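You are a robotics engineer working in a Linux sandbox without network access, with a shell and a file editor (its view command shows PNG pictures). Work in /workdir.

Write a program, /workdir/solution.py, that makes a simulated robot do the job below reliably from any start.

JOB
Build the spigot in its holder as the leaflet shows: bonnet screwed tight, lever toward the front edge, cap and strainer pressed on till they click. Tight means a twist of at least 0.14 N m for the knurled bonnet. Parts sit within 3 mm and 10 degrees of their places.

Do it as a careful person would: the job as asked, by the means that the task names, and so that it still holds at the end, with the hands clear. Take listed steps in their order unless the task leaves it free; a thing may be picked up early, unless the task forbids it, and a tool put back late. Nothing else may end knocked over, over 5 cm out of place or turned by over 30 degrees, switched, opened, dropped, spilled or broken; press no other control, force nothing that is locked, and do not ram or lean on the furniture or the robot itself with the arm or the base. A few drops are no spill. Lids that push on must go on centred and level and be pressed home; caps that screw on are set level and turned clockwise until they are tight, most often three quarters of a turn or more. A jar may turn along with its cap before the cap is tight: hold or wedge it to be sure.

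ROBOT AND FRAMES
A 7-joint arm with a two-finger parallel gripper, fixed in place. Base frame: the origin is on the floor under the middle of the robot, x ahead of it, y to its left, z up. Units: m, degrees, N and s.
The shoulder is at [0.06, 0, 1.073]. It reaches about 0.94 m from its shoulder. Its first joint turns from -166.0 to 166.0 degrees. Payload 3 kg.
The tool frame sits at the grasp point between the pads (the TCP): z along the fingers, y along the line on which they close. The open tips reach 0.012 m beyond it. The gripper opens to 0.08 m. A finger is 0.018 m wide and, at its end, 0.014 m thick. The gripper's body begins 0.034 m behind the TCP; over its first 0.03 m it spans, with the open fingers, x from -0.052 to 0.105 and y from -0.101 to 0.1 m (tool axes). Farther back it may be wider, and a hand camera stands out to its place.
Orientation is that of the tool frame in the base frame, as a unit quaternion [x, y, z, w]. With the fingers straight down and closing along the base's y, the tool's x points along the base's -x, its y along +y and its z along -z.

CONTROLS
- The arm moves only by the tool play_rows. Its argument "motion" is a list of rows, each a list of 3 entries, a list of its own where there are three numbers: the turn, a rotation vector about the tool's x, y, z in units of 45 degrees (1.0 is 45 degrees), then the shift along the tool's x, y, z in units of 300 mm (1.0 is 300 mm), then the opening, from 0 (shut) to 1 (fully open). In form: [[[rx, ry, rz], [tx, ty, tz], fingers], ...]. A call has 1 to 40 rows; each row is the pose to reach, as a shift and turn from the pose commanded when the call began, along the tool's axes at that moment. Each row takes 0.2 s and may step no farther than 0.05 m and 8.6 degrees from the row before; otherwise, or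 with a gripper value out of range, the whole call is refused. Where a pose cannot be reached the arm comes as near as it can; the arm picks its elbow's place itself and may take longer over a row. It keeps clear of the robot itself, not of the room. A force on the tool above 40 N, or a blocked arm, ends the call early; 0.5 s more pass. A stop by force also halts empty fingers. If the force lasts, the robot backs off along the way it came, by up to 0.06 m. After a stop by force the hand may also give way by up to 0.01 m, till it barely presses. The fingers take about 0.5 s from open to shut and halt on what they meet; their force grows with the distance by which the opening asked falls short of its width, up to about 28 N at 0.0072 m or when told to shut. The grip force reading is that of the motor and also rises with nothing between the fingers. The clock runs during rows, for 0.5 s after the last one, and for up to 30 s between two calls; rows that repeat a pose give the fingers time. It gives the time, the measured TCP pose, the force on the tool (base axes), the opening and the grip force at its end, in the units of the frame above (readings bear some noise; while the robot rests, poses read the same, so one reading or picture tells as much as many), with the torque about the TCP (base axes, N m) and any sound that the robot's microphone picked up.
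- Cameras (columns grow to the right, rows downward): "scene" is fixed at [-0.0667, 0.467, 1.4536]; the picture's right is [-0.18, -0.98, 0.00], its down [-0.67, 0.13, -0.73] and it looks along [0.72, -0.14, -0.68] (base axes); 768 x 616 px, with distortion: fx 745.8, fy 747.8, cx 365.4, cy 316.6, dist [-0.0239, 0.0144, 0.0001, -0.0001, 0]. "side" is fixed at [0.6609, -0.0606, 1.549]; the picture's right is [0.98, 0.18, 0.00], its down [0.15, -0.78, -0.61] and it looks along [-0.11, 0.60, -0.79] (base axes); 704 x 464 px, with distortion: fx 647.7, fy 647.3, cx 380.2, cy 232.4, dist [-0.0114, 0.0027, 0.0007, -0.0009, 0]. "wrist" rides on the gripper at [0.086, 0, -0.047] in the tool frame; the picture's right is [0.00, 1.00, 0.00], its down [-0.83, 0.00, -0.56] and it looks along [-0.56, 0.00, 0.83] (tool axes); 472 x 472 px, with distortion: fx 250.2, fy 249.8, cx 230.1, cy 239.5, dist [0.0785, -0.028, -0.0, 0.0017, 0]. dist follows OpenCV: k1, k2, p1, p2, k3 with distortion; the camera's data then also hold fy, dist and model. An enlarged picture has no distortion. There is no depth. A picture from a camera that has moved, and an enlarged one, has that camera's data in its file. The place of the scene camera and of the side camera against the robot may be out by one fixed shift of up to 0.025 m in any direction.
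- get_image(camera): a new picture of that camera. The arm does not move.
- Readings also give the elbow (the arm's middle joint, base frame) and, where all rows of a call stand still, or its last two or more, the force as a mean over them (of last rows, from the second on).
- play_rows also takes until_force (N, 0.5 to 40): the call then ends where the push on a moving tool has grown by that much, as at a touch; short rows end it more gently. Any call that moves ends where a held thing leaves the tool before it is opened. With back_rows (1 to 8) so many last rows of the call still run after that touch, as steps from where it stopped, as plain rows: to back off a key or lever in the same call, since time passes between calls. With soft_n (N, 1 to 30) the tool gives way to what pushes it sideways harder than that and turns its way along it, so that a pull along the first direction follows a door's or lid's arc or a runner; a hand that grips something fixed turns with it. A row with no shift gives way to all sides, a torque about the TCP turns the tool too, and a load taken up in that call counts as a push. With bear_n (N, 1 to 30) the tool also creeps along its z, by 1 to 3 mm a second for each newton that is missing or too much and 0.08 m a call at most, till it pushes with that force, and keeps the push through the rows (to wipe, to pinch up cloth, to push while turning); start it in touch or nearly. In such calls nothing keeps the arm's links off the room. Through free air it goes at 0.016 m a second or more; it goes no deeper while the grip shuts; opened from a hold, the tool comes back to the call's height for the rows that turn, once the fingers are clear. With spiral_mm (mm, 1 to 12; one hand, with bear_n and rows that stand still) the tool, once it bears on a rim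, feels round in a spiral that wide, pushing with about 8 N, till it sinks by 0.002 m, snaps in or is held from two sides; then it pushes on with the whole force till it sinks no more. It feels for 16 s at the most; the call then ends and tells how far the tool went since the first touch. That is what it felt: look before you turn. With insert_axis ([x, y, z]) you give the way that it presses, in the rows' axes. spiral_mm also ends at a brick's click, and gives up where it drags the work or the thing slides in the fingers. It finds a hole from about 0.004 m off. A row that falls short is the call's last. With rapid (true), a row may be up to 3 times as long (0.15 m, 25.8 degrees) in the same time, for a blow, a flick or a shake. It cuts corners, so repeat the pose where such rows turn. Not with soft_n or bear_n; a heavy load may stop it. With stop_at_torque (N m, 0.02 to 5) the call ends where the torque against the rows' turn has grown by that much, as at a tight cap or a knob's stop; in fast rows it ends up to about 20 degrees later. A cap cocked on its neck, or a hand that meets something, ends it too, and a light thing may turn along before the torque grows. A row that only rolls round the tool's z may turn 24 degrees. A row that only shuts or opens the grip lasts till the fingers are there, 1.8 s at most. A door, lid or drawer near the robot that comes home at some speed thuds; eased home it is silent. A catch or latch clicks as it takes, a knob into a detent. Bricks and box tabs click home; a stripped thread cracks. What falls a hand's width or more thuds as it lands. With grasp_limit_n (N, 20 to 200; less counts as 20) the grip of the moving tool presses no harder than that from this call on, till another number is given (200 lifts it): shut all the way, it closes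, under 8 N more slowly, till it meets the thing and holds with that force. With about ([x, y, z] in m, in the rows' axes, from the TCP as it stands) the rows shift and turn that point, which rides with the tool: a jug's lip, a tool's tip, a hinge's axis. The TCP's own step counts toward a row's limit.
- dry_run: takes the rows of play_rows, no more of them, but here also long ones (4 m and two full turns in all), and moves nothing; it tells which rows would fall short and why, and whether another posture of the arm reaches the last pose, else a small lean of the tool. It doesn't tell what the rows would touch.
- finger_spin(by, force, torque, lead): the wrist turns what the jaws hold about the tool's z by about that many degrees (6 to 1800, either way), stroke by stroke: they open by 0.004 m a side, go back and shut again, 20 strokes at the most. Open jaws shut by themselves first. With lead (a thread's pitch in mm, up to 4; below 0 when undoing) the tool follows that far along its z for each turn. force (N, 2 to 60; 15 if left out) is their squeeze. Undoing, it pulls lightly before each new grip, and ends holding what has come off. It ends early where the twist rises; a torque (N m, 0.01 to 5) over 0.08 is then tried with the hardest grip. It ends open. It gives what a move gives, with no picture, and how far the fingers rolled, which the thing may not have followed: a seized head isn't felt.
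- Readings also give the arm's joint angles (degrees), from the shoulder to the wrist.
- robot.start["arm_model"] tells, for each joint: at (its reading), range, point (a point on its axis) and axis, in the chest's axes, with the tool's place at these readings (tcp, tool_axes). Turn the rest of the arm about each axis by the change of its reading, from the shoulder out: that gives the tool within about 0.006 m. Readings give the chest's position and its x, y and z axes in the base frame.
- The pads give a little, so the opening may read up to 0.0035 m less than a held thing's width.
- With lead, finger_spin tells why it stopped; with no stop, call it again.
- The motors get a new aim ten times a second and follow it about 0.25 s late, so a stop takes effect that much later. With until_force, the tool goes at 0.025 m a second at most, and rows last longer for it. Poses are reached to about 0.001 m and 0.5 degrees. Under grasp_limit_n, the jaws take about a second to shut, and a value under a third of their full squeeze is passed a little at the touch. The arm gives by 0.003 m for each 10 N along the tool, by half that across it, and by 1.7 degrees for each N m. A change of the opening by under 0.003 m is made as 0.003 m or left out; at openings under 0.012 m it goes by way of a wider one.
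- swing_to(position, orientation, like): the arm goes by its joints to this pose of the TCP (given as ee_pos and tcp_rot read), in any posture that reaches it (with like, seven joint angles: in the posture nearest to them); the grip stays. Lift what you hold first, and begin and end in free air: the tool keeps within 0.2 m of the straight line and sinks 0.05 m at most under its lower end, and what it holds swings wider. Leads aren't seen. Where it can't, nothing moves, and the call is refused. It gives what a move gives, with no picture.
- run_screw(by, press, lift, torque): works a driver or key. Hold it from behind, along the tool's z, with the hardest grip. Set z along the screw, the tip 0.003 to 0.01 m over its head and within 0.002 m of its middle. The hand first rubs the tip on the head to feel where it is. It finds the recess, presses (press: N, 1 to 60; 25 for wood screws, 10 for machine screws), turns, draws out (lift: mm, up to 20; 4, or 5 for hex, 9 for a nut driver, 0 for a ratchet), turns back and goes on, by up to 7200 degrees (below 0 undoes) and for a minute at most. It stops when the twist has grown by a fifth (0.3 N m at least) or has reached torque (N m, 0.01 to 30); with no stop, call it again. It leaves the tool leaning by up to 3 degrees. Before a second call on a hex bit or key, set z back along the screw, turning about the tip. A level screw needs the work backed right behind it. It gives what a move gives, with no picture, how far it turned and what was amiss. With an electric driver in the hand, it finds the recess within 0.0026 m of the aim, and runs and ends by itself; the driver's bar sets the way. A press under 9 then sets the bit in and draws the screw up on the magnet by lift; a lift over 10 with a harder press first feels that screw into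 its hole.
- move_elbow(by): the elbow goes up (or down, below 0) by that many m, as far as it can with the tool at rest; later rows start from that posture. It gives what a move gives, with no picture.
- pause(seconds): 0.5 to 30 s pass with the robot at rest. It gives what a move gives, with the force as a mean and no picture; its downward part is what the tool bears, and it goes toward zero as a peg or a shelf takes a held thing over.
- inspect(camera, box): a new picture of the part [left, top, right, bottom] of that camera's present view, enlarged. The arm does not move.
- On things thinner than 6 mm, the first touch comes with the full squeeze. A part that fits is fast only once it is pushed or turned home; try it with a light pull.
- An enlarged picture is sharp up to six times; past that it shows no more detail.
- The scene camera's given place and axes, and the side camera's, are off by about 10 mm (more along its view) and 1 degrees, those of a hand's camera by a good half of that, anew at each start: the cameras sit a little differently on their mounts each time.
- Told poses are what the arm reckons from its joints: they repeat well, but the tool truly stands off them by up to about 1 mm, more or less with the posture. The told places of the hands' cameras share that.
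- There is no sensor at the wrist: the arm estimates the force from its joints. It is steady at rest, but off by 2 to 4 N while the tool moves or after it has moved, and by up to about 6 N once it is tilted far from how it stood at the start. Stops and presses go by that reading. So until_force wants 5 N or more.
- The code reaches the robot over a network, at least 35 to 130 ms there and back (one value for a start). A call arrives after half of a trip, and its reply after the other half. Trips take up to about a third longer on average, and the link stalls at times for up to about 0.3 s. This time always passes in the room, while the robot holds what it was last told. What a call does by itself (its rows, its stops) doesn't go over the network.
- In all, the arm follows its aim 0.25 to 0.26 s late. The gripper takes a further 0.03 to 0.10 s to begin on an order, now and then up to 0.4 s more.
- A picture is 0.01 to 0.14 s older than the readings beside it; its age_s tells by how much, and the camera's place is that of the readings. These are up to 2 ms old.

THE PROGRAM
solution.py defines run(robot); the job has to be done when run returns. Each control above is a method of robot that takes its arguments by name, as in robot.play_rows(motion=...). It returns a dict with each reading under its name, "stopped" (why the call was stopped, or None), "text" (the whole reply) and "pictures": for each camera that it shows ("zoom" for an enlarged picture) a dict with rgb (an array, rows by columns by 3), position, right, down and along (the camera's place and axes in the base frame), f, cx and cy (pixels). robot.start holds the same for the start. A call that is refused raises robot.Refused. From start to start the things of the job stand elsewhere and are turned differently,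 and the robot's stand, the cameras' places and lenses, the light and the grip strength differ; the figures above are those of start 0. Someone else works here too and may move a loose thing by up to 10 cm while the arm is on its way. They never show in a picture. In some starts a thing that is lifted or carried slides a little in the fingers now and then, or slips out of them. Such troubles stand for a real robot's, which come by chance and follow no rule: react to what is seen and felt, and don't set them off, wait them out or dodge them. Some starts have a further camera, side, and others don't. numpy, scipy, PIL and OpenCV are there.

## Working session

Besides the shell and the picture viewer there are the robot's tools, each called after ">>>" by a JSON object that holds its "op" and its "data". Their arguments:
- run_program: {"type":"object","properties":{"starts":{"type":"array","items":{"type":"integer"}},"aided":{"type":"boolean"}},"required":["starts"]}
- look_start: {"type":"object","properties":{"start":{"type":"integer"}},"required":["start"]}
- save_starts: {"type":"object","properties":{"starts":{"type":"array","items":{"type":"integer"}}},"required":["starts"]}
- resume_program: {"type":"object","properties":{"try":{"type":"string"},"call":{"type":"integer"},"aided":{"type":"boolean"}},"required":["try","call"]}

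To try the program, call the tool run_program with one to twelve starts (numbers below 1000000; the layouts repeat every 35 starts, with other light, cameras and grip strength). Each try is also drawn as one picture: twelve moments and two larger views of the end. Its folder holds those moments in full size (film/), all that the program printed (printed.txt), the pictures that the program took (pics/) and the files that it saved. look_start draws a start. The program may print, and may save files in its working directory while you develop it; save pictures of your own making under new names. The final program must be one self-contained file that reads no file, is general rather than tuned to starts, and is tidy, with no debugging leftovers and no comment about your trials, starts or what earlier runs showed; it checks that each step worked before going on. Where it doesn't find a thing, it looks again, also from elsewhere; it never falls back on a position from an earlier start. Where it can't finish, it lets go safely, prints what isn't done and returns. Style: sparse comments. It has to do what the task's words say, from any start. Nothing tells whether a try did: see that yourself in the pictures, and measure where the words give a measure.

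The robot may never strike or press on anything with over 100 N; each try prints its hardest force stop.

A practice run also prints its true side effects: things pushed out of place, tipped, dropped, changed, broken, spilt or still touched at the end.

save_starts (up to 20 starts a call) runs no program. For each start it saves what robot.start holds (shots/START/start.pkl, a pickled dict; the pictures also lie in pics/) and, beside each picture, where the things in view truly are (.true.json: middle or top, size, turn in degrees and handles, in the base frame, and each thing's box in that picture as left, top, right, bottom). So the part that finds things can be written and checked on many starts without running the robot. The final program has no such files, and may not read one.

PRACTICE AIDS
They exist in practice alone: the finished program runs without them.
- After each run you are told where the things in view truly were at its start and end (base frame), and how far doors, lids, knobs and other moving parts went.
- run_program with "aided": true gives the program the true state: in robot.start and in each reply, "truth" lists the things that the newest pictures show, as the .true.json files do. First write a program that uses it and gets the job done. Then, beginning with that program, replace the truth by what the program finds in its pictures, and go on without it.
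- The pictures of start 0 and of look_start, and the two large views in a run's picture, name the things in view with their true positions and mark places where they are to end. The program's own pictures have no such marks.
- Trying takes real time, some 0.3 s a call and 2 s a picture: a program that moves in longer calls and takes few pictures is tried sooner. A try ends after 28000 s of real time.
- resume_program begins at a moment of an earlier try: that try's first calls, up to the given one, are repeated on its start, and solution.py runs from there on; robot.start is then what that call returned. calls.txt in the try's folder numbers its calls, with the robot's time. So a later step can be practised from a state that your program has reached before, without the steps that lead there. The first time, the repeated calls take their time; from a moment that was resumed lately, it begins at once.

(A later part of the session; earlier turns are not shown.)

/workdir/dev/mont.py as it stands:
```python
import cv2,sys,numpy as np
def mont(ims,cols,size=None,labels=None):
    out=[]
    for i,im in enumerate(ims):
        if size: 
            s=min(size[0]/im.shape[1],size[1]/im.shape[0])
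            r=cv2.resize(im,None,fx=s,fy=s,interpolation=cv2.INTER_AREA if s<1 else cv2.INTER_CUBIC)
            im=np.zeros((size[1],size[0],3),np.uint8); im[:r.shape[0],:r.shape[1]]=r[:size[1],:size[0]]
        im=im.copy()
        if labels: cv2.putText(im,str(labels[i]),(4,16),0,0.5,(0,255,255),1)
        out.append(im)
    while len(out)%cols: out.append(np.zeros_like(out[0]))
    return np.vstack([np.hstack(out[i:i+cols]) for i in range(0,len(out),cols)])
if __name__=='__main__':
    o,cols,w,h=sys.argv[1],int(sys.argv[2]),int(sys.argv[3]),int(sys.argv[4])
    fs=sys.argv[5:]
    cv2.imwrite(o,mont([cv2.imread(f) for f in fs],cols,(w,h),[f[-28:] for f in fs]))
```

```bash
cd /workdir && sed -n 1250,1750p solution.py
```

```text
                tight = max(8 - self.room.gap(way, None, ignore=(name,)), 0) + max(14 - self.room.clearance(sightline, ignore=(name,)), 0)
                return cost + tight / 3 + 2 * max(1.5 - gap, 0), drop
        return np.inf, None

    def holds(self, name, lying, tool):
        """The ways to hold a part that the arm can reach, and their costs from where the tool is."""
        holds = list(all_holds(name, lying))
        for hold, cost in zip(holds, self.costs([hold.lying @ hold.grasp for hold in holds])):
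            if cost < np.inf:
                elsewhere = np.trace((hold.lying @ hold.grasp)[:3, :3].T @ tool[:3, :3]) < 2.93
                yield hold, cost + hold.grip.cost + 0.6 * elsewhere

    def choose(self, name, options, end_cost):
        """The best hold among options, each a hold, an end and a cost to which end_cost(hold, end) adds; or None."""
        picks, count = {}, len(OFF_CENTRE)

        def moved(i):
            hold, (x, z) = options[i // count][0], OFF_CENTRE[i % count]
            return hold._replace(grasp=hold.grasp @ shift(x * hold.across, 0, z))

        def extra(i):
            hold, end, _ = options[i // count]
            key = id(hold), i % count
            if key not in picks:
                picks[key] = self.pick_cost(name, moved(i))
            return picks[key] if picks[key] == np.inf else picks[key] + end_cost(moved(i), end)

        best = cheapest(np.add.outer([cost for *_, cost in options], abs(np.array(OFF_CENTRE)).sum(1) / 3).ravel(), extra)
        return None if best is None else moved(best)

    def toward(self, name, lying, tool, ends):
        """The options for taking a part to any of the poses ends."""
        options = [(hold, T, cost) for hold, cost in self.holds(name, lying, tool) for T in ends]
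        return [(hold, T, cost + more) for (hold, T, cost), more in zip(options, self.costs([T @ hold.grasp for hold, T, _ in options]))]

    def plan(self, name, lying, seat, tool):
        """The hold by which a part goes straight to its seat, or None."""
        known = {}

        def end_cost(hold, T):
            key = ((T @ hold.grasp).round(2) + 0.0).tobytes(), hold.width
            if key not in known:
                known[key] = self.place_cost(name, T @ hold.grasp, hold.width, seat[:3, 2], 0.6)[0]
            return known[key]

        return self.choose(name, self.toward(name, lying, tool, [seat @ turn(Z, a) for a in range(0, 360, PARTS[name].period or 15)]), end_cost)

    def way_up(self, tool, width, load):
        """The tool's poses as it lifts a load; it first draws it out from under anything that is above."""
        sides = [0 * X, *(k * way for k in (12, 24, 36) for way in RING)]
        ways = [[shift(*k * side + z * Z) @ tool for k, z in ((0.5, 6), (1, 12), (1, 18), (1, 25), (1, 42), (1, 60))] for side in sides]

        def extra(k):
            return max(2 - self.room.gap(ways[k], width, load, ignore=("bench", "rest"), enough=-9, spare=4 if k else -2), 0)

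        return ways[cheapest(norm(sides, axis=1) / 8, extra)][:4]

    def deliver(self, name, seat, held, width):
        """For a part that is held so: the best of the poses alike to seat and where to let go, or None."""
        seats = [seat @ turn(Z, a) for a in range(0, 360, PARTS[name].period or 5)]
        place = cache(lambda k: self.place_cost(name, seats[k] @ inv(held), width, seat[:3, 2], 0))
        best = cheapest(self.costs([T @ inv(held) for T in seats]), lambda k: place(k)[0])
        return None if best is None else (seats[best], place(best)[1])

    def roominess(self, name, places):
        """How well each of the places suits a part: clear of things and their ways, in easy reach, away from the bench's edges."""
        room, holder = self.room, self.room.poses["holder"]
        others = [shape_of(other).distance(apply(inv(T), places + 5 * Z)) for other, T in room.poses.items() if other != name]
        ways = [np.linspace(T[:2, 3], holder[:2, 3], 20) for other, T in room.poses.items() if other in {"holder", *PARTS} - {name}]
        others.append(45 + cKDTree(np.vstack(ways)).query(places[:, :2])[0])
        reach = norm((places - room.joints.shoulder)[:, :2], axis=1)
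        score = np.minimum(np.min(others, 0), 80) - np.maximum(abs(reach - 560) - 90, 0) / 3
        for point, radius in [(holder[:3, 3], 110)] + [(point, 160) for point in self.crowded]:
            score[norm(places - point, axis=1) < radius] -= 40
        return score - np.maximum(abs(apply(inv(holder), places)[:, :2] + (0, 25)) - (160, 120), 0).sum(1)

    def free_spots(self, name):
        places = apply(self.room.poses["holder"], grid((160, 120, 0), 20) - 25 * Y) * (1, 1, 0) + self.room.level * Z
        return peaks(places, self.roominess(name, places) + 100, 0, 60, 3)

    def leave(self, name, grasp, width, spots):
        """For a part that is held so, the best of its releases on one of the spots; the cost is infinite if there is none."""
        ways = [(cost + 2 * k, shift(*spot) @ R @ T, shift(*spot) @ R @ settled)
                for cost, T, settled in releases(name, grasp, width) for k, spot in enumerate(spots) for R in YAWS]
        costs = np.add([way[0] for way in ways], self.costs([T @ grasp for _, T, _ in ways]))

        @cache
        def extra(k):
            tool = ways[k][1] @ grasp
            way = [tool @ shift(z=-d) for d in (0, 12, 25, 45)] + [shift(z=25) @ tool]
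            gap = self.room.gap(way, width + PLAY, ignore=(name, "bench"), enough=2)
            return np.inf if gap < 2 else max(15 - gap, 0) / 2 + 10 * sum(near(T, ways[k][2], 30, 50) for T in self.used)

        best = cheapest(costs, extra)
        return (np.inf, None, None) if best is None else (costs[best] + extra(best), *ways[best][1:])

    def plan_aside(self, name, lying, tool):
        """The hold by which a part is moved to a free spot, the right way up if that can be, or None."""
        spots, options = self.free_spots(name), []
        for hold, cost in self.holds(name, lying, tool):
            least = min((way[0] + (between(-Z, (way[1] @ hold.grasp)[:3, 2]) / 20) ** 1.5 for way in releases(name, hold.grasp, hold.width)), default=np.inf)
            options.append((hold, least, cost + least))
        return self.choose(name, options, lambda hold, least: max(self.leave(name, hold.grasp, hold.width, spots)[0] - least - 3, 0))

    def blocker(self, name, loose, tool):
        """A loose part that keeps the hand from another, or None."""
        room, lying = self.room.copy(), self.room.poses[name]
        for other in sorted(loose, key=lambda other: norm((room.poses[other] - lying)[:3, 3]))[:5]:
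            del room.poses[other]
            if any_hold(name, lying, lambda T: Planner(room).plan_aside(name, T, tool)):
                return other
        return None

    def plan_shove(self, name):
        """For a part that can't be taken: the shut fingers' pose behind it and their push into the open, or None."""
        room, skin = self.room, apply(self.room.poses[name], skin_of(name))
        foot = np.r_[skin.mean(0)[:2], skin[:, 2].min()]
        pushes = [70 * way for way in RING if room.clearance(np.vstack([skin + k * way for k in (15, 35, 55)]), ignore=(name, "bench")) > 0]
        ways = [(shift(*foot + unit(push) * (((skin - foot) @ unit(push)).min() - 18)) @ touch(2, a, t), push)
                for push in pushes for a in range(0, 360, 30) for t in (0, 20, -20, 40, -40)]

        def extra(k):
            start, push = ways[k]
            end = shift(*push) @ start
            gap = min(room.gap([start, start @ shift(z=-20), start @ BACK], 0),
                      room.gap([shift(*push / 2) @ start, end, end @ BACK], 0, ignore=(name,)))
            return np.inf if gap < 1.5 else 3 * sum(near(T, start, 10, 30) for T in self.tried)

        if not ways:
            return None
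        best = cheapest(self.costs([start for start, _ in ways]) - self.roominess(name, foot + [push for _, push in ways]) / 4, extra)
        return None if best is None else ways[best]

    def plan_shift(self, name, lying, goal, tool):
        """The hold by which a part on the holder is eased to a pose close by, or None."""
        def end_cost(hold, T):
            end = T @ hold.grasp
            return 0 if self.room.gap([end, end @ shift(z=-20), end @ BACK], hold.width + PLAY, ignore=(name,)) > 0.7 else np.inf

        return self.choose(name, [option for option in self.toward(name, lying, tool, [goal]) if option[0].across], end_cost)

    def pressing(self, name, press, seat, short):
        """The tool's pose when it has pushed a part, now short of its seat, as far as that press goes, or None."""
        tools = [seat @ poke(press.top + press.leaves, a, t) @ shift(y=press.aside) for a in range(0, 360, 15) for t in TILTS if abs(t) <= 90]
        repeats = [2 * sum(near(T, tool, 6, 12) for T in self.tried) for tool in tools]
        ignore = (name, PARTS[name].base) if press.aside else (name,)

        def extra(k):
            way = [shift(*d * seat[:3, 2]) @ tools[k] for d in np.linspace(1.5, short + 4, 3)]
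            away = [way[-1] @ BACK, way[-1] @ shift(z=-20)]
            gap = self.room.gap(way + away, press.opening, ignore=ignore)
            if gap < 0.5:
                return np.inf
            stretched = max(20 - self.room.joints.solve(away)[0].min(), 0)
            return max(1.5 - gap, 0) * 2 + max(10 - self.room.gap(way, None, ignore=ignore), 0) / 2 + stretched / 5

        best = cheapest(self.costs(tools) + repeats, extra)
        return None if best is None else tools[best]


def hemmed_in(room, tool):
    """The parts that the hand might not get at, to take them to their seats, by the time that their turn comes."""
    future = room.copy()
    for name, part in PARTS.items():
        seat = future.poses[part.base] @ part.seat
        if name in future.poses:
            hold = Planner(future, 2.5).plan(name, future.poses[name], seat, tool)
            if hold is None or hold.grip.cost == MAKESHIFT:
                yield name
        future.poses[name] = seat


# ---------------------------------------------------------------- looking about

class Unfinished(Exception):
    """The job can't go on."""


    """A step went wrong and is worth another try."""


FOUND = 0.45    # the share of a thing's edges that a picture must show
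COLOURS = dict(seal=(1.5, 1.1), cap=(0.1, -0.3), gasket=(-0.45, -0.25), grey=(0.15, 0.07), rest=(0.95, 0.42))


class Bench:
    """Looks the bench over and keeps track of what is where."""

    def __init__(self, robot):
        self.arm = Arm(robot)
        self.room = Room(self.arm.joints)
        self.poses = self.room.poses
        self.built, self.fallen, self.last_seen = [], set(), {}
        self.holding, self.held = None, None

    def aimed(self, point, distance, roll, tilt):
        """The tool pose whose camera looks at a point from a distance, with the last joint near roll."""
        T = turn(Z, heading(point - self.arm.joints.shoulder) - roll) @ DOWN @ turn(Y, tilt)
        camera = T @ MOUNT
        return shift(*(point - distance * camera[:3, 2] - camera[:3, 3])) @ T

    def parking(self):
        """An easy pose for the arm, high over the bench."""
        shoulder = self.arm.joints.shoulder
        return shift(*shoulder[:2], TABLE + 310) @ turn(Z, heading(self.poses["holder"][:3, 3] - shoulder)) @ shift(500) @ turn(Z, 45) @ DOWN

    def soar(self, goal):
        """Goes up above all that stands on the bench, and on to a pose there."""
        arm = self.arm
        arm.move(shift(z=max(TABLE + 310 - arm.aim[2, 3], 0)) @ arm.aim, 40)
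        arm.swing(goal)

    def go(self, goal):
        """Travels to a pose; where the arm gets stuck, it begins afresh from high up. False if it doesn't get there."""
        arm = self.arm
        for retry in False, True:
            load = apply(self.held, skin_of(self.holding)) if self.holding else None
            way = self.room.route(arm.aim, goal, max(arm.opening, arm.asked), load)
            if way is None:
                break
            stopped = arm.travel(way)
            if near(arm.tool, goal, 4, 2):
                return True
            if "held thing" in str(stopped):
                return False
            if not retry:
                self.soar(self.parking())
        self.room.balked.append(goal)
        return False

    def overlook(self, point, tilts=(34, 42, 50, 58, 66), rolls=(-160, -130)):
        """A wide picture of the bench round a point, from above all that stands there; None if out of reach."""
        arm = self.arm
        goals = [self.aimed(point, 405 / np.cos(np.radians(tilt - 34)), roll, tilt) for tilt in tilts for roll in rolls]
        for goal, slack in zip(goals, arm.joints.solve(goals)[0]):
            if slack > 12:
                arm.asked = 80
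                if not ("leaflet" in self.poses and self.go(goal)):
                    self.soar(goal)
                return arm.look(point, 2000)
        return None

    def others(self, name):
        things = [(shape_of(other), T) for other, T in self.poses.items() if other != name]
        if self.holding not in (None, name):
            things.append((SHAPES[self.holding], self.arm.tool @ self.held))
        return things

    def sight(self, name, T, size=None):
        """A close picture of a thing, which knows what may hide parts of it."""
        shape = shape_of(name)
        middle = apply(T, shape.middle)
        view = self.arm.look(middle, size or min(2 * shape.radius + 14, 190))
        view.screens = [(finger_shape(self.arm.opening), view.tool, 0.3)]
        view.screens += [(other, P, -0.1) for other, P in self.others(name)
                         if norm(apply(P, other.middle) - middle) < other.radius + shape.radius + 40]
        return view

    def coloured(self, name, view, at):
        """Which of the places at in a view have a part's colour."""
        tint = np.transpose([sample(channel, at) for channel in tints(view)[:2]]) - self.bench[:2]
        colours = np.array(list(COLOURS))[norm(tint[:, None] - list(COLOURS.values()), axis=2).argmin(1)]
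        return colours == (name if name in COLOURS else "grey")

    def likeness(self, name, T, view, least=0.1):
        """How much of a part's near side has the part's colour in a view; 0 if less than the share least is in sight."""
        shape, points = SHAPES[name], apply(T, skin_of(name))
        facing = shape.distance(apply(inv(T), points - unit(view.eye - points))) < -0.4
        front = points[facing & ~hidden(points, view.eye, [(shape, T, -0.3)])]
        seen = front[view.inside(view.project(front)) & ~hidden(front, view.eye, view.screens)]
        return self.coloured(name, view, view.project(seen)).mean() if len(seen) > least * len(front) else 0

    def credible(self, name, T, score, view, least=0.1):
        """Glossy parts mirror other colours, so the better the edges fit, the less is asked of the colour."""
        return score > 0.36 and self.likeness(name, T, view, least) > np.clip(1.1 - score, 0.3, 0.6)

    def vantage_points(self):
        """Where the holder seems to be in the fixed cameras' pictures, and then all round the robot."""
        shoulder = self.arm.joints.shoulder
        for camera, picture in self.arm.robot.start["pictures"].items():
            if camera != "wrist":
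                yield from holder_spots(View(picture, told_pose(picture)), shoulder)[:2]
        for bearing in (0, 45, 90, -45, -90):
            yield apply(turn(Z, bearing), 600 * X) + (shoulder[0], shoulder[1], TABLE)

    def find_holder(self):
        for point in self.vantage_points():
            overview = self.overlook(point, (58, 50, 66, 42, 34))
            for spot in holder_spots(overview, self.arm.joints.shoulder)[:2] if overview else ():
                view = self.sight("holder", shift(*spot), 190)
                guesses = [shift(*spot) @ turn(Z, yaw) for yaw in range(0, 180, 10)]
                T, score = search(SHAPES["holder"], guesses, [view], (30, 30, 0), 3, (30, 30, 10, 1, 1, 20))
                if score > 0.55:
                    self.poses["holder"] = arrow_first(view, T)
                    self.sightings, self.pads, self.leaflet_score = [(view, self.poses["holder"])], [], 0.3
                    self.learn_camera()
                    overview.pose = self.arm.camera(overview.tool)
                    self.bench = bench_tints(overview, self.poses["holder"])
                    return self.note_leaflet(overview)
        raise Unfinished("the holder was not found")

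    def learn_camera(self):
        """Works out how the wrist camera sits on its mount from the open fingers and the views of the holder so far."""
        arm = self.arm
        if not self.pads:
            views = [arm.look(apply(arm.tool, (5, y, -4)), 52) for y in (-50, 50)]
            T, score = search(SHAPES["pads"], [arm.tool], views, (24, 24, 24), 1.5, (10, 10, 10, 1, 1, 1))
            self.pads = [(view, T) for view in views] * bool(score > 0.6)
        arm.eye_error, self.poses["holder"], misfit = calibrate(self.sightings, self.pads, self.poses["holder"])
        self.room.level = self.poses["holder"][2, 3]
        return misfit

    def circle(self, point, count):
        """Takes the camera round a point, and yields at so many places."""
        for roll, tilt, distance in (-150, 5, 190), (-60, 5, 180), (40, 5, 190), (-100, 10, 220), (0, 10, 230), (-150, 25, 200), (-20, 34, 260):
            goal, self.arm.asked = self.aimed(point, distance, roll, tilt), 80
            if count and self.room.gap([goal], 80) > 15 and self.go(goal):
                count -= 1
                yield

    def circle_holder(self):
        """Close views of the holder from several sides make that exact."""
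        for _ in self.circle(apply(self.poses["holder"], SHAPES["holder"].middle), 6):
            view = self.sight("holder", self.poses["holder"], 135)
            T, score = search(SHAPES["holder"], [self.poses["holder"]], [view], (6, 6, 4), 2, (10, 10, 10, 2, 2, 2), keep=2)
            if score > FOUND:
                self.sightings.append((view, T))
                if self.learn_camera() < 2.5 and len(self.sightings) > 3:
                    return
        raise Unfinished("the wrist camera could not be matched to the holder")

    def note_leaflet(self, overview):
        T, score = find_leaflet(overview, self.poses["holder"])
        if score > self.leaflet_score:
            self.poses["leaflet"], self.leaflet_score = T, score

    def note_bottles(self, overview):
        for place in find_bottles(overview, self.poses["holder"]):
            known = [name for name, T in self.poses.items() if "bottle" in name and norm(T[:3, 3] - place) < 30]
            if known or self.room.clearance(place[None] + 5 * Z, ignore=("bench",)) > 20:
                self.poses[known[0] if known else f"bottle {place.round()}"] = shift(*place)

    def find_rest(self, overview):
        """The rest, and whichever of its parts are still wanted and lie on it."""
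        shape, centre = SHAPES["rest"], overview.on_level(overview.centre, self.room.level)
        slack, before = (10, 10, 0.3, 0, 0, 10), self.poses.get("rest")
        T = before
        if T is None or refine(shape, T, [overview], slack, (3, 1.5))[1] < FOUND:
            T = search(shape, [shift(*centre) @ turn(Z, a) for a in range(0, 180, 6)], [overview], (300, 300, 0), 5, slack)[0]
        view = self.sight("rest", T)
        view.screens = view.screens[:1]
        T, score = search(shape, [T], [view], (6, 6, 0), 2, slack)
        if not self.credible("rest", T, score, view) or norm(T[:3, 3] - self.poses["holder"][:3, 3]) > 330:
            return
        redness = tints(view)[1]
        self.poses["rest"] = T = max((T, T @ turn(Z, 180)), key=lambda P: P[:3, 0] @ before[:3, 0] if before is not None else
                                     sample(redness, view.project(apply(P, 9.5 * RING + (0, 56, 17.2)))).mean())
        moved = before is not None and abs(T - before).max() > 3
        for name, places in ON_REST.items():
            if name not in self.poses or moved and name not in self.built and near(self.poses[name], before @ places[0], 40, 181):
                view = self.sight(name, T @ places[0], 85)
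                P, score = search(SHAPES[name], [T @ P for P in places], [view], (15, 15, 0), 1.5, (5, 5, 0.7, 3, 3, 3))
                if score > FOUND and self.credible(name, P, score, view, 0.4):
                    self.poses[name] = P

    def fits(self, view, spot, names, extent):
        """For each way in which one of the named parts can lie, its best fit round a spot: (score, name, pose)."""
        foot = shift(spot[0], spot[1], self.room.level)
        for name in names:
            shape = SHAPES[name]
            for T in RESTING[name][:None if name in self.fallen else 1]:
                T = shift(*-apply(T, shape.middle) * (1, 1, 0)) @ T
                upright = abs(T[2, 2]) > 0.9
                yaws = range(0, (PARTS[name].period or 1) if upright else 360, 10)
                T, score = search(shape, [foot @ turn(Z, a) @ T for a in yaws], [view], (extent, extent, 0), 2, (10, 10, 0.7, 1, 1, 15))
                if score > 0.3 and upright and PARTS[name].period:
                    T, score = swivel(shape, T, [view], PARTS[name].period)
                if self.credible(name, T, score, view, 0.5) and self.room.clearance(apply(T, skin_of(name)), ignore=("bench",)) > -3:
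                    yield score, name, T

    def identify(self, spot, names):
        """Takes a close picture of a spot, and a second of what shows there, and notes which of the named parts it is."""
        for extent in (36, 16):
            view = self.sight("body", shift(spot[0], spot[1], self.room.level - 10), 150)
            score, name, T = max(self.fits(view, spot, names, extent), key=lambda fit: fit[0], default=(0, None, None))
            if not name:
                return
            spot = apply(T, SHAPES[name].middle)
            if score > 0.72:
                break
        if score > FOUND:
            self.poses[name] = T

    def examine(self, name, spot, guesses=()):
        """Looks round a spot from several sides for a part that may lie anyhow and on anything. True if it is there."""
        shape, centre = SHAPES[name], np.r_[spot[:2], self.room.level]
        views = [self.sight(name, shift(*centre + 20 * Z - shape.middle), 170) for _ in self.circle(centre + 20 * Z, 3)]
        if not views:
            return False
        screens, best, least = [view.screens for view in views], None, FOUND
        for view in views:
            view.screens = view.screens[:1]
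        offsets = grid((36, 36, 60), 3) + 60 * Z
        room = np.min([offsets[:, 2]] + [other.distance(apply(inv(T), centre + offsets)) for other, T in self.others(name)], 0)
        turned = [shift(*centre) @ R @ shift(*-shape.middle) for R in attitudes(name)]
        heights = [centre[2] - apply(T, shape.corners)[:, 2].min() for T in turned]
        found = candidates(shape, [(T, offsets[(room > h / 2 - 1) & (room < h + 12)]) for T, h in zip(turned, heights)], views, 3, 10)
        tips = [shift(*shape.middle) @ turn(tip) @ shift(*-shape.middle) for tip in grid((9, 9, 0), 4.5)]
        found = [P for T in found for P in candidates(shape, [(T @ tip, grid((4, 4, 4), 1)) for tip in tips], views, 1, 2)]
        for view, hiding in zip(views, screens):
            view.screens = hiding
        found = [refine(shape, T, views, (5, 5, 5, 12, 12, 12), (1.6, 1))[0] for T in found]
        found.sort(key=lambda T: -support(shape, T, views, reach=1))
        found = [T for k, T in enumerate(found) if not any(near(T, other, 1.5, 6) for other in found[:k])]
        for T in [*guesses, *found[:4]]:
            T = swivel(shape, T, views, PARTS[name].period)[0]
            T = refine(shape, T, views, (3, 3, 3, 6, 6, 6), (1.6, 0.8))[0]
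            if (sunk := centre[2] - apply(T, shape.corners)[:, 2].min()) > 1:
                T = refine(shape, shift(z=sunk) @ T, views, (5, 5, 0.05, 0.5, 0.5, 6), (3.2, 1.6, 0.8))[0]
            singles = [(*refine(shape, T, [view], (0.6, 0.6, 0.6, 1, 1, 1), (0.8, 0.4, 0.25)), view) for view in views]
            overlap = max(-3 - self.room.clearance(apply(T, skin_of(name)), ignore=(name,)), 0)
            score = np.mean(sorted(score * self.credible(name, P, score, view) for P, score, view in singles)[-2:]) - overlap / 25
            if score > least:
                best, least = T, score
        if best is not None:
            self.poses[name] = best
        return best is not None

    def missing(self):
        return [name for name in PARTS if name not in self.poses]

    def stations(self):
        """Points to look at, each with the rolls of the hand to do it with: round the holder, and at last far along the bench."""
        points = apply(self.poses["holder"], [(140, -50, 0), (-200, -10, 0), (0, -140, 0), (0, 90, 0), (220, 40, 0), (-480, -40, 0)])
        return [(points[k], (-160, -130)) for k in range(6)] + [(points[k], (-20, -60)) for k in (0, 1, 2, 5)]

    def scan(self, point, rolls, effort):
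        """Looks for the missing parts round a point. Returns the spots where something else seems to lie."""
        overview, tried = self.overlook(point, rolls=rolls), []
        if not overview:
            return []
        self.note_leaflet(overview)
        self.note_bottles(overview)
        if any(name not in self.poses for name in ON_REST):
            self.find_rest(overview)
        while True:
            known = self.others(None) + [(finger_shape(80), overview.tool)]
            spots = part_spots(overview, self.poses["holder"], known, 0.004 if effort else 0.012)
            fresh = [spot for spot in spots if all(norm(spot - other) > 22 for other in tried)]
            if not fresh or not self.missing() or len(tried) > 8 + effort:
                return spots
            tried.append(fresh[0])
            self.identify(fresh[0], self.missing())

    def survey(self):
        """Looks the bench over on both sides of the holder, and from more places while a part is missing."""
        for k, station in enumerate(self.stations()):
            self.scan(*station, k)
            if k > 0 and not self.missing():
                return
            if k > 1:
                self.fallen.update(self.missing())

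    def hunt(self, name):
        """Looks for a part that has gone astray, first round where it was last seen. True if it is found."""
        last, examined = np.r_[self.last_seen.get(name, self.poses["holder"][:3, 3])[:2], self.room.level], []
        for k, station in enumerate([(last, (-160, -130))] + self.stations()):
            spots = self.scan(*station, k)[:3]
            if name in self.poses and name in self.fallen:
                T = self.poses.pop(name)
                self.examine(name, apply(T, SHAPES[name].middle), [T])
            if name in self.poses:
                return True
            if k > 1:
                self.fallen.add(name)
            spots += [last, self.poses["holder"][:3, 3]]
            spots += [apply(self.poses["rest"], y * Y) for y in (-56, 0, 56) if "rest" in self.poses]
            for spot in sorted(spots, key=lambda spot: norm(spot - last)) if name in self.fallen else ():
                if len(examined) < 14 and all(norm(spot - other) > 30 for other in examined):
                    examined.append(spot)
                    if self.examine(name, spot):
                        return True
        return False


# ---------------------------------------------------------------- taking and leaving parts

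class Hands(Bench):

    def __init__(self, robot):
        super().__init__(robot)
        self.planner, self.width, self.squashed = Planner(self.room), 0.0, False

    def refit(self, name, extent):
        """Looks closely at a thing where it is thought to lie. Returns how far off it is, or None if it isn't there."""
        shape, before = SHAPES[name], self.poses[name]
        view = self.sight(name, before, 2 * shape.radius + 2 * extent + 6)
        if len(visible(shape, before, view)[0]) < 15:
            return 0
        upright = abs(before[2, 2]) > 0.999
```

```bash
cd /workdir && cmp solution.py /tmp/final_084.py && echo same && ls runs | grep ^084 && python3 dev/wide.py 084; ls runs/084_start277; cat dev/before.py; cat dev/wide.py
```

```text
same
084_start276
084_start277
084_start278
084_start279
084_start280
084_start281
084_start282
084_start283
084_start284
084_start285
084_start286
084_start287
084_start276 192 [5, 23, 43]
084_start277 228 [5, 23, 45, 183, 211]
084_start278 201 [5, 23, 45]
084_start279 186 [5, 23, 46]
084_start280 197 [5, 23, 44, 190, 354]
084_start281 185 [5, 23, 43, 57]
084_start282 194 [4, 23, 44, 272]
084_start283 203 [5, 23, 46, 59, 120]
084_start284 189 [5, 23, 43]
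084_start285 221 [4, 23, 43]
084_start286 170 [5, 23, 44]
084_start287 173 [5, 23, 40]
calls.txt
film
film.png
pics
printed.txt
solution.py
# usage: before.py NNN start:call ...  -> the pictures just before, and after, each call
import sys,glob,os,cv2
sys.path.insert(0,'/workdir/dev')
from mont import mont
ims,lab=[],[]
for a in sys.argv[2:]:
    s,c=a.split(':'); fs=sorted(glob.glob(f'/workdir/runs/{sys.argv[1]}_start{s}/pics/*_zoom.png'))
    k=[int(os.path.basename(f)[:3]) for f in fs].index(int(c))
    for f in fs[k-5:k+3]: ims.append(cv2.imread(f)); lab.append(f'{s} #{os.path.basename(f)[:3]}')
cv2.imwrite('/workdir/v/m1.png',mont(ims,8,(170,170),lab))
# wide overview pictures per run: after the opening survey they mean that a part was looked for again
import sys,glob,json,os,numpy as np
for run in sorted(glob.glob(f'/workdir/runs/{sys.argv[1]}_start*')):
    js=sorted(glob.glob(run+'/pics/*_zoom.json')); out=[]
    for j in js:
        d=json.load(open(j))
        if d['f']<420 and d['position'][2]>1.08: out.append(int(os.path.basename(j)[:3]))
    print(os.path.basename(run),len(js),out)
```

View /workdir/runs/084_start277/film.png

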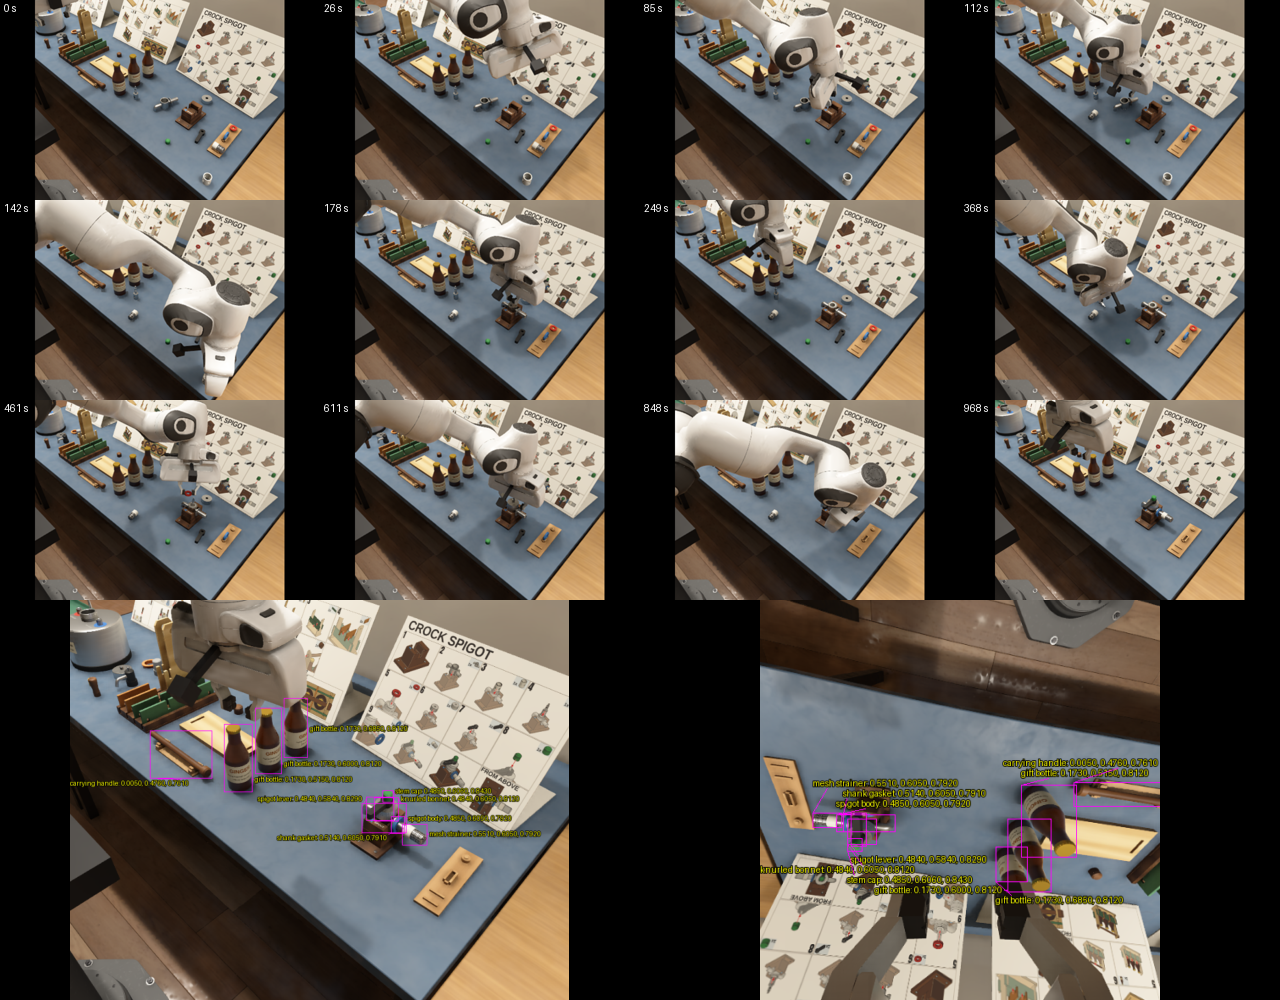

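```bash
cd /workdir && sed -n 1750,2239p solution.py
```

```text
        upright = abs(before[2, 2]) > 0.999
        wobble = 0.2 if upright else 3
        slack = 5, 5, 0.5, wobble, wobble, 6
        stayed, moved = refine(shape, before, [view], slack), search(shape, [before], [view], (extent, extent, 0), 1.5, slack, keep=6)
        T = max((stayed[0], stayed[1] + 0.04), moved, key=lambda fit: fit[1] * self.likeness(name, fit[0], view))[0]
        T, score = swivel(shape, T, [view], PARTS[name].period if name in PARTS else 0)
        if not self.credible(name, T, score, view):
            return None
        T = nudge(T, np.r_[0, 0, 0, np.degrees(np.cross(T[:3, 2] * T[2, 2], Z)) * upright], apply(T, shape.middle))
        self.poses[name] = shift(z=max(self.room.level - apply(T, shape.corners)[:, 2].min(), 0)) @ T
        return norm((T - before)[:3, 3])

    def confirm(self, name, extent):
        """Refits a part, and if it has shifted, what lies beside it. It is forgotten if it isn't there."""
        off = self.refit(name, extent)
        if name in self.built:
            return
        place = self.poses[name][:3, 3]
        if off is None:
            if norm(self.last_seen.get(name, 0) - place) < 15:
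                self.fallen.add(name)
            self.forget(name)
            raise Again(f"the {name} is not where it was")
        for other in self.within(55, place, ["rest", *self.loose(name)]) if off > 1.2 and extent > 5 else ():
            self.refit(other, extent)

    def trace(self, name):
        """Makes sure where a loose part lies, since it may have rolled."""
        if self.refit(name, 16) is None:
            self.forget(name)
            self.hunt(name)

    def forget(self, name):
        self.last_seen[name] = self.poses.pop(name)[:3, 3]

    def within(self, reach, point, names):
        return [name for name in names if name in self.poses and SHAPES[name].distance(apply(inv(self.poses[name]), point[None]))[0] < reach]

    def loose(self, but):
        return [name for name in PARTS if name in self.poses and name not in self.built and name != but]

    def in_hand(self):
        """Measures how the part sits in the fingers."""
        arm, name = self.arm, self.holding
        if arm.opening < 0.5 * self.width or arm.reply["grasp_force"] < 1:
            self.lose()
        view = self.sight(name, arm.tool @ self.held, 2 * SHAPES[name].radius + 20)
        prior, axes = view.tool @ self.held, view.tool[:3, :3]
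        if name == "gasket" and not self.squashed:
            # Seen edge on, the shading on its round wall would pass for its outline.
            step = 0.6 * view.scale(prior[:3, 3]) * view.edge_normal
            view.drop_edges(self.coloured(name, view, view.edge_at + step) & self.coloured(name, view, view.edge_at - step))
        if self.squashed:
            # The picture can't tell both a ring's width and its distance.
            starts, play = [(ring_shape(name, arm.opening + more), prior) for more in (0, 0.5, 1, 1.5, 2)], 0.02
        else:
            starts, play = [(SHAPES[name], shift(*axes @ step) @ prior) for step in (0 * X, 3 * X, -3 * X, 3 * Z, -3 * Z)], 2
        fits = [(*refine(shape, T, [view], (play, 0.3, 2, 1, 4, 1.5), (2.5, 1.5, 0.8, 0.4, 0.25), prior, axes), shape) for shape, T in starts]
        T, score, shape = max(fits, key=lambda fit: fit[1])
        if score < FOUND:
            slid = [view.tool @ turn(Y, a) @ self.held for a in range(-30, 31, 6)]
            T, score = max((T, score), search(shape, slid, [view], (10, 10, 10), 2, (3, 3, 3, 4, 4, 4)), key=lambda fit: fit[1])
        if score > 0.3:
            self.held = inv(view.tool) @ T

    def lose(self):
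        name, self.holding = self.holding, None
        self.fallen.add(name)
        self.last_seen[name] = self.arm.tool[:3, 3]
        raise Again(f"the {name} has left the fingers")

    def grasp(self, name, choose):
        """Shuts the fingers on a part by the hold that choose(its pose) gives. False if that gives none."""
        arm = self.arm
        for attempt in range(5):
            hold = any_hold(name, self.poses[name], choose)
            if hold is None:
                return False
            self.poses[name], self.width, tool = hold.lying, hold.width, hold.lying @ hold.grasp
            if attempt and near(arm.tool, tool @ BACK, 12, 16):
                break
            arm.asked = self.width + PLAY
            if not self.go(tool @ BACK):
                raise Again(f"the way to the {name} is not clear")
            self.confirm(name, 8)
        arm.asked = self.width + PLAY
        arm.move(tool @ BACK)
        self.planner.tried.append(tool)
        try:
            if arm.move(tool @ shift(z=-12), 8, until_force=8):
                raise Again(f"the fingers met something above the {name}")
            self.confirm(name, 3)
            end = shift(*(self.poses[name] - hold.lying)[:3, 3]) @ tool
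            if arm.follow([end @ shift(z=-d) for d in (9, 5, 2.5, 1.5, 0.8, 0.3, 0)], until_force=8):
                raise Again(f"the fingers met something beside the {name}")
            lightly = hold.across and name == "gasket"
            arm.grip(self.width - 2.2 if lightly else 0)
            if arm.opening > self.width + 0.7 or lightly and arm.reply["grasp_force"] > 15:
                arm.grip(self.width + PLAY)
                raise Again(f"the fingers caught more than the {name}")
        except Again:
            arm.move(tool @ BACK)
            if name in self.poses:
                self.room.balked.append(tool)
                for other in self.within(self.width / 2 + 45, tool[:3, 3], self.loose(name)):
                    self.trace(other)
            raise
        self.holding, self.held = name, inv(arm.tool) @ self.poses.pop(name)
        self.squashed = name in RINGS and hold.across
        if self.squashed:
            self.held = self.held @ turn(Z, heading(self.held[1, :3]) - 90)
        return True

    def lift(self):
        way = self.planner.way_up(self.arm.aim, self.width, apply(self.held, skin_of(self.holding)))
        self.arm.follow(way)
        self.in_hand()

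    def let_go(self):
        arm = self.arm
        arm.ease()
        self.poses[self.holding], self.holding = arm.tool @ self.held, None
        arm.grip(self.width + PLAY)
        arm.move(arm.aim @ BACK, 12)

    def set_down(self):
        """Leaves the held part on a free spot of the bench, or failing that, right below."""
        arm, name = self.arm, self.holding
        for _ in range(4):
            before = self.held
            _, T, settled = self.planner.leave(name, inv(before), self.width, self.planner.free_spots(name))
            if T is None:
                break
            arrived = self.go(shift(z=20) @ T @ inv(self.held))
            self.in_hand()
            if arrived and abs(self.held - before).max() < 1:
                arm.move(shift(z=-0.3) @ T @ inv(self.held), 3, loaded=True, until_force=6)
                self.let_go()
                self.poses[name] = settled
                self.planner.used.append(settled)
                if not near(T, settled, 5, 5) or abs(settled[2, 2]) < 0.5:
                    self.fallen.add(name)
                return
        arm.move(shift(z=self.room.level - arm.aim[2, 3]) @ arm.aim, 5, until_force=6)
        self.let_go()
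        self.fallen.add(name)

    def move_aside(self, name):
        if self.grasp(name, lambda T: self.planner.plan_aside(name, T, self.arm.tool)):
            self.lift()
            self.set_down()
            self.trace(name)
            return True
        return False

    def shove(self, name):
        """Pushes a fallen part out into the open. False if there is no way to."""
        arm, way = self.arm, self.planner.plan_shove(name)
        if way is None:
            return False
        start, push, arm.asked = *way, 0
        self.planner.tried.append(start)
        if self.go(start @ BACK):
            if not arm.move(start, 4, until_force=8):
                arm.move(shift(*push) @ start, 4, until_force=8)
            arm.move(arm.aim @ BACK)
            self.last_seen[name] = self.poses.pop(name)[:3, 3] + 0.8 * push
        return True


# ---------------------------------------------------------------- the job

class Job(Hands):

    def __init__(self, robot):
        super().__init__(robot)
        self.done, self.doubts = [], []

    def seat(self, name):
        return self.poses[PARTS[name].base] @ PARTS[name].seat

    def remeasure(self, names, slack, followers, size):
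        """Fits things on the holder afresh, as one piece; their followers are taken to have moved with them."""
        T, shape = self.poses[names[0]], Shape()
        for name in names:
            shape.add(SHAPES[name], inv(T) @ self.poses[name])
        shape.finished(SHAPES[names[0]].middle)
        view = self.sight(names[0], T, size)
        view.screens = [screen for screen in view.screens if all(screen[0] is not SHAPES[name] for name in names)]
        guesses = [T @ turn(Z, a) for a in np.unique(np.arange(-3, 4) * slack[5])]
        moved = search(shape, guesses, [view], 2.5 * np.array(slack)[[0, 0, 2]], 0.7, (slack[0], slack[0], *slack[2:]))[0]
        stayed, moved = (refine(shape, P, [view], slack, (0.8, 0.4, 0.25), T, T[:3, :3]) for P in (T, moved))
        # The face of a gasket on the shank would pass for the flange behind it.
        deceived = "gasket" in self.built and (inv(T) @ moved[0])[0, 3] > 3
        P, score = moved if moved[1] > stayed[1] + 0.03 and not deceived else stayed
        if score > 0.35:
            for other in {*names, *followers}:
                self.poses[other] = P @ inv(T) @ self.poses[other]

    def check_base(self, name):
        self.remeasure(["holder"], (0.6, 0.6, 0.6, 0, 0, 0), self.built, 125)
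        if self.built:
            stack = [other for other in ("body", "bonnet") if other in self.built and other != name or other == "body"]
            self.remeasure(stack, (2.8, 0.5, 0.05, 0, 0, 1.5), self.built, 120)
        if PARTS[name].base == "core" and "cap" not in self.built:
            self.remeasure(["core"], (0.4, 0.4, 0.05, 0.3, 0.3, 2), (), 75)

    def shank_error(self):
        """The shift from where the shank's tip is thought to be to where it is seen."""
        shape, T = SHAPES["shank"], self.poses["body"]
        view = self.sight("body", T @ shift(*shape.middle - SHAPES["body"].middle), 45)
        P = search(shape, [T], [view], (1.5, 1.5, 1.5), 0.5, (0.5, 0.5, 0.5, 0, 0, 0))[0]
        P, score = refine(shape, P, [view], (0.5, 0.7, 0.5, 0, 0, 0), (0.4, 0.25), T, T[:3, :3])
        return shift(*(P - T)[:3, 3] * (score > FOUND))

    def insert(self):
        """Brings the held part to its base and in, and lets it go there."""
        arm, name = self.arm, self.holding
        part = PARTS[name]
        for attempt in range(5):
            way = self.planner.deliver(name, self.seat(name), self.held, self.width)
            if way is None:
                break
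            relative, drop, error = inv(self.poses[part.base]) @ way[0], way[1], np.eye(4)

            def tool_at(short):
                return error @ self.poses[part.base] @ relative @ shift(z=short) @ inv(self.held)

            hover, before = tool_at(part.mouth + HOVER), self.held
            perch = tool_at(part.mouth + 16) @ shift(y=-22 if attempt % 2 else 22)
            roomy = self.room.gap(arm.joints.path(hover, perch, 8), self.width, apply(self.held, skin_of(name))) > 3
            arrived = self.go(perch if roomy else hover)
            self.in_hand()
            if not arrived or abs(self.held - before).max() > 2:
                continue
            self.check_base(name)
            arm.move(tool_at(part.mouth + HOVER))
            self.in_hand()
            if name in ON_SHANK:
                error = self.shank_error()
            arm.settle(tool_at(part.mouth + 3))
            arm.clicked = False
            if not arm.move(tool_at(drop - 0.5), 2.5, loaded=True, until_force=part.force) and name in CLICKING and not drop:
                arm.push(tool_at(0), -way[0][:3, 2], 14, 7, True, 0)
            self.in_hand()
            off = inv(error @ self.poses[part.base] @ relative) @ arm.tool @ self.held
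            if off[2, 3] < part.caught:
                return self.let_go()
            arm.move(shift(*(part.mouth + HOVER + 3 - off[2, 3]) * self.seat(name)[:3, 2]) @ arm.tool, 5)
            self.in_hand()
        self.set_down()
        raise Again(f"the {name} would not go in")

    def shortfall(self, name):
        """How far a part on the holder is from its seat, as seen from here; None if it isn't to be seen there."""
        self.check_base(name)
        part, shape, seat = PARTS[name], SHAPES[name], self.seat(name)
        seat = seat @ turn(Z, heading((inv(seat) @ self.poses.get(name, seat))[:3, 0]))
        view = self.sight(name, seat @ shift(z=part.caught / 2), 2 * shape.radius + part.caught + 14)
        step = 10 if name in RINGS else 4
        for steps in dict(seal=2, gasket=1).get(name, 0), 3:
            turns = grid((0, 0, 12), 2) if name == "lever" and not steps else step * grid((steps, steps, 0), 1)
            guesses = [seat @ shift(z=z) @ turn(cocked) for z in np.arange(1, part.caught + 5, 3) for cocked in turns]
            T = search(shape, guesses, [view], (1.5, 1.5, 1.5), 0.5, np.repeat([0.5, 2 + steps * step / 3], 3), keep=6)[0]
            prior = frame(T[:3, :3], apply(seat, (0, 0, (inv(seat) @ T)[2, 3])))
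            play = 0.7 if steps or name == "body" else 0.3
            slack = play, play, 3, 2, 2, 4 if part.period else 0
            T, score = refine(shape, T, [view], slack, (0.4, 0.25), prior, seat[:3, :3])
            if score > FOUND:
                break
        if score < FOUND or between(view.eye - seat[:3, 3], seat[:3, 2]) < 18 or not self.credible(name, T, score, view):
            return None
        self.poses[name] = T
        if name not in self.built:
            self.built.append(name)
        return (inv(seat) @ T)[2, 3]

    def measure(self, name):
        """The same, from other sides too if need be."""
        short = self.shortfall(name)
        for _ in self.circle(apply(self.seat(name), SHAPES[name].middle), 3) if short is None else ():
            if (short := self.shortfall(name)) is not None:
                break
        if short is None:
            self.built = [other for other in self.built if other != name]
            self.poses.pop(name, None)
            self.fallen.add(name)
            raise Again(f"the {name} is not on its base")
        return short

    def press(self, name, press, short, force):
        """Pushes a part toward its seat with the fingertips. Returns how far from the press's end they stopped."""
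        arm, base = self.arm, PARTS[name].base
        end = self.planner.pressing(name, press, self.seat(name), short)
        if end is None:
            raise Unfinished(f"there is no room to press the {name} home")
        relative, way, arm.asked = inv(self.poses[base]) @ end, -self.seat(name)[:3, 2], press.opening
        before = shift(*-(short - press.leaves + 4) * way)
        self.planner.tried.append(end)
        if not self.go(before @ end @ BACK):
            return short
        self.check_base(name)
        end, off = self.poses[base] @ relative, (self.poses[name] - self.seat(name))[:3] @ (0, 0, press.top, 1)
        off = np.clip(off - way * (off @ way), -press.follow, press.follow)
        if name == "gasket":
            # It cocks and jams unless the push eases it off the side of the shank that it drags on.
            across = np.cross(way, end[:3, 1])
            dragging = across * np.clip(across @ (0.4 * Z + 6 * self.poses[name][:3, 2] * (self.poses[name][:3, 2] @ way)), -1, 1)
            end, off = shift(*2.5 * dragging) @ end, -0.8 * dragging
        arm.move(shift(*off) @ before @ end, 10, until_force=8)
        arm.push(end, way, force, 0.5 if press.aside else 4, name in CLICKING, off)
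        felt = (end - arm.tool)[:3, 3] @ way
        arm.move(before @ end, 8)
        arm.move(before @ end @ BACK, 15)
        return felt

    def press_home(self, name, short):
        for press in PRESSES[name]:
            for harder in (0, 5, 10, 10):
                if self.arm.clicked and short < 2 if name in CLICKING else short < 2 * press.leaves + 0.7:
                    break
                felt, short = self.press(name, press, short, press.force + harder), self.measure(name)
                if short < press.leaves + 2:
                    short = min(short, press.leaves + max(felt, 0))
        if name in CLICKING and not self.arm.clicked:
            self.doubts.append(f"the {name} was not heard to click")
        seat = self.seat(name)
        self.poses[name] = seat @ turn(Z, heading((inv(seat) @ self.poses[name])[:3, 0])) @ shift(z=max(short, 0))
        return short

    def screw(self, short):
        """Turns the bonnet down till it is tight."""
        arm = self.arm
        for _ in range(5):
            tools = [self.seat("bonnet") @ shift(z=short) @ touch(PARTS["bonnet"].grips[0].floor, a, 0) for a in range(0, 360, 10)]
            tool, before = tools[int(np.argmin(self.planner.costs(tools)))], self.poses["body"]
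            arm.asked = PARTS["bonnet"].grips[0].width + PLAY
            if not self.go(tool @ BACK):
                continue
            self.check_base("bonnet")
            stuck = arm.move(shift(*(self.poses["body"] - before)[:3, 3]) @ tool, 8, until_force=8)
            tight = not stuck and any(arm.spin(720, 0.27, 2) for _ in range(3))
            arm.move(arm.aim @ BACK, 12)
            short = self.measure("bonnet")
            if tight and short < 1:
                centring = shift(*(self.poses["bonnet"] - self.seat("bonnet"))[:2, 3])
                self.poses.update({name: centring @ self.poses[name] for name in self.built})
                self.poses["bonnet"] = self.seat("bonnet")
                return short
        raise Unfinished("the bonnet is not tight")

    def read_core(self):
        """The bonnet may have dragged the core round."""
        guesses = [self.seat("core") @ turn(Z, a) for a in range(0, 180, 6)]
        for _ in chain([None], self.circle(apply(guesses[0], 50 * Z), 4)):
            view = self.sight("core", guesses[0] @ shift(z=20), 45)
            T = search(SHAPES["core"], guesses, [view], (2, 2, 1.5), 0.5, (0.6, 0.6, 0.5, 0.3, 0.3, 3), keep=8)[0]
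            T, score = swivel(SHAPES["core"], T, [view], 180)
            if score > 0.58:
                self.poses["core"] = T
                self.poses["core"] = self.seat("core") @ turn(Z, wrap(self.yaw("core"), 180) - self.yaw("liner"))
                return
        raise Unfinished("the core's flats can't be made out")

    def yaw(self, name):
        return heading((inv(self.poses["holder"]) @ self.poses[name])[:3, 0])

    def point_lever(self):
        """Turns the lever toward the front edge; it has some play on the core, so it first goes a little farther."""
        for _ in range(3):
            yaw = self.yaw("lever")
            if abs(yaw) < 4 or not self.grasp("lever", lambda T: self.planner.plan_shift("lever", T, T @ turn(Z, -yaw), self.arm.tool)):
                return
            start, past = self.arm.tool @ self.held, -yaw - 5 * np.sign(yaw)
            pivot = shift(*start[:3, 3])
            angles = [*np.linspace(0, past, int(abs(past) / 4) + 2), past, -yaw, -yaw]
            self.arm.follow([pivot @ turn(Z, a) @ inv(pivot) @ start @ inv(self.held) for a in angles], loaded=True)
            self.let_go()
            self.poses["core"] = self.poses["core"] @ turn(Z, -self.yaw("core"))
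            self.measure("lever")

    def centre_body(self):
        """The pushes along the shank leave the body at one end of its play in the holder; the strainer draws it back."""
        for _ in range(3):
            self.check_base("strainer")
            change = self.seat("body") @ inv(self.poses["body"])
            if abs(apply(change, [self.poses[name][:3, 3] for name in PARTS]) - [self.poses[name][:3, 3] for name in PARTS]).max() < 1.2:
                return
            if not self.grasp("strainer", lambda T: self.planner.plan_shift("strainer", T, change @ T, self.arm.tool)):
                return
            goal = self.seat("body") @ PARTS["strainer"].seat
            goal = goal @ turn(Z, heading((inv(goal) @ self.arm.tool @ self.held)[:3, 0]))
            self.arm.move(shift(*(goal - self.arm.tool @ self.held)[:3, 3] * (1, 1, 0)) @ self.arm.aim, 1, until_force=8)
            self.let_go()
            for name in self.built:
                self.poses[name] = self.poses[name] if name == "strainer" else change @ self.poses[name]

    def locate(self, name):
        """Finds a part that has gone astray, on its base or on the bench."""
        if name in self.poses:
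            return
        if name in self.fallen and norm((self.last_seen.get(name, 0) - self.seat(name)[:3, 3])[:2]) < 60:
            for _ in self.circle(apply(self.seat(name), SHAPES[name].middle), 2):
                if self.shortfall(name) is not None:
                    return
        if not self.hunt(name):
            raise Unfinished(f"the {name} was not found")

    def fit(self, name):
        """One step of the leaflet."""
        self.locate(name)
        if name not in self.built:
            if not self.grasp(name, lambda T: self.planner.plan(name, T, self.seat(name), self.arm.tool)):
                self.make_room(name)
                raise Again(f"the {name} had to be set down first")
            self.lift()
            self.insert()
        short = self.measure(name)
        if name in PRESSES:
            short = self.press_home(name, short)
        elif name == "bonnet":
            short = self.screw(short)
            self.read_core()
        elif name == "lever":
            self.point_lever()
            if abs(self.yaw("lever")) > 10:
                raise Unfinished("the lever doesn't point to the front edge")
        if short > 2:
            raise Unfinished(f"the {name} did not go home")

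    def persist(self, step, *arguments):
        for _ in range(12):
            try:
                return step(*arguments)
            except Again as trouble:
                reason = str(trouble)
        raise Unfinished(reason)

    def make_room(self, name):
        """Moves a part to a free spot, or first a neighbour that is in the hand's way."""
        self.locate(name)
        if self.move_aside(name):
            return
        other = self.planner.blocker(name, self.loose(name), self.arm.tool)
        self.planner.crowded.append(self.poses[name][:3, 3])
        if other and self.move_aside(other):
            raise Again(f"the {other} was in the way of the {name}")
        if name in self.fallen and self.shove(name):
            raise Again(f"the {name} lies where it can't be taken")
        if name not in self.fallen and name == list(PARTS)[len(self.done)]:
            self.fallen.add(name)
            self.forget(name)
            raise Again(f"the {name} may lie otherwise than it seemed")
        raise Unfinished(f"the {name} can't be reached")

    def prepare(self):
        self.find_holder()
        self.circle_holder()
        self.survey()
        for name in list(hemmed_in(self.room, self.arm.tool)):
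            with suppress(Unfinished):
                self.persist(self.make_room, name)

    def build(self):
        for name in PARTS:
            if name not in self.done:
                self.persist(self.fit, name)
                self.done.append(name)
        self.persist(self.centre_body)

    def withdraw(self):
        if self.holding:
            with suppress(Again):
                self.set_down()
        if "holder" in self.poses and not self.go(self.parking()):
            self.soar(self.parking())


def run(robot):
    job = Job(robot)
    for steps in (job.prepare, job.build), (job.withdraw,):
        try:
            for step in steps:
                step()
        except Exception as trouble:
            job.doubts.append(str(trouble))
    left = [name for name in PARTS if name not in job.done]
    print(f"Not fitted: {', '.join(left)}." if left else "The spigot is built.")
    for doubt in job.doubts:
        print(f"Trouble: {doubt}.")
```

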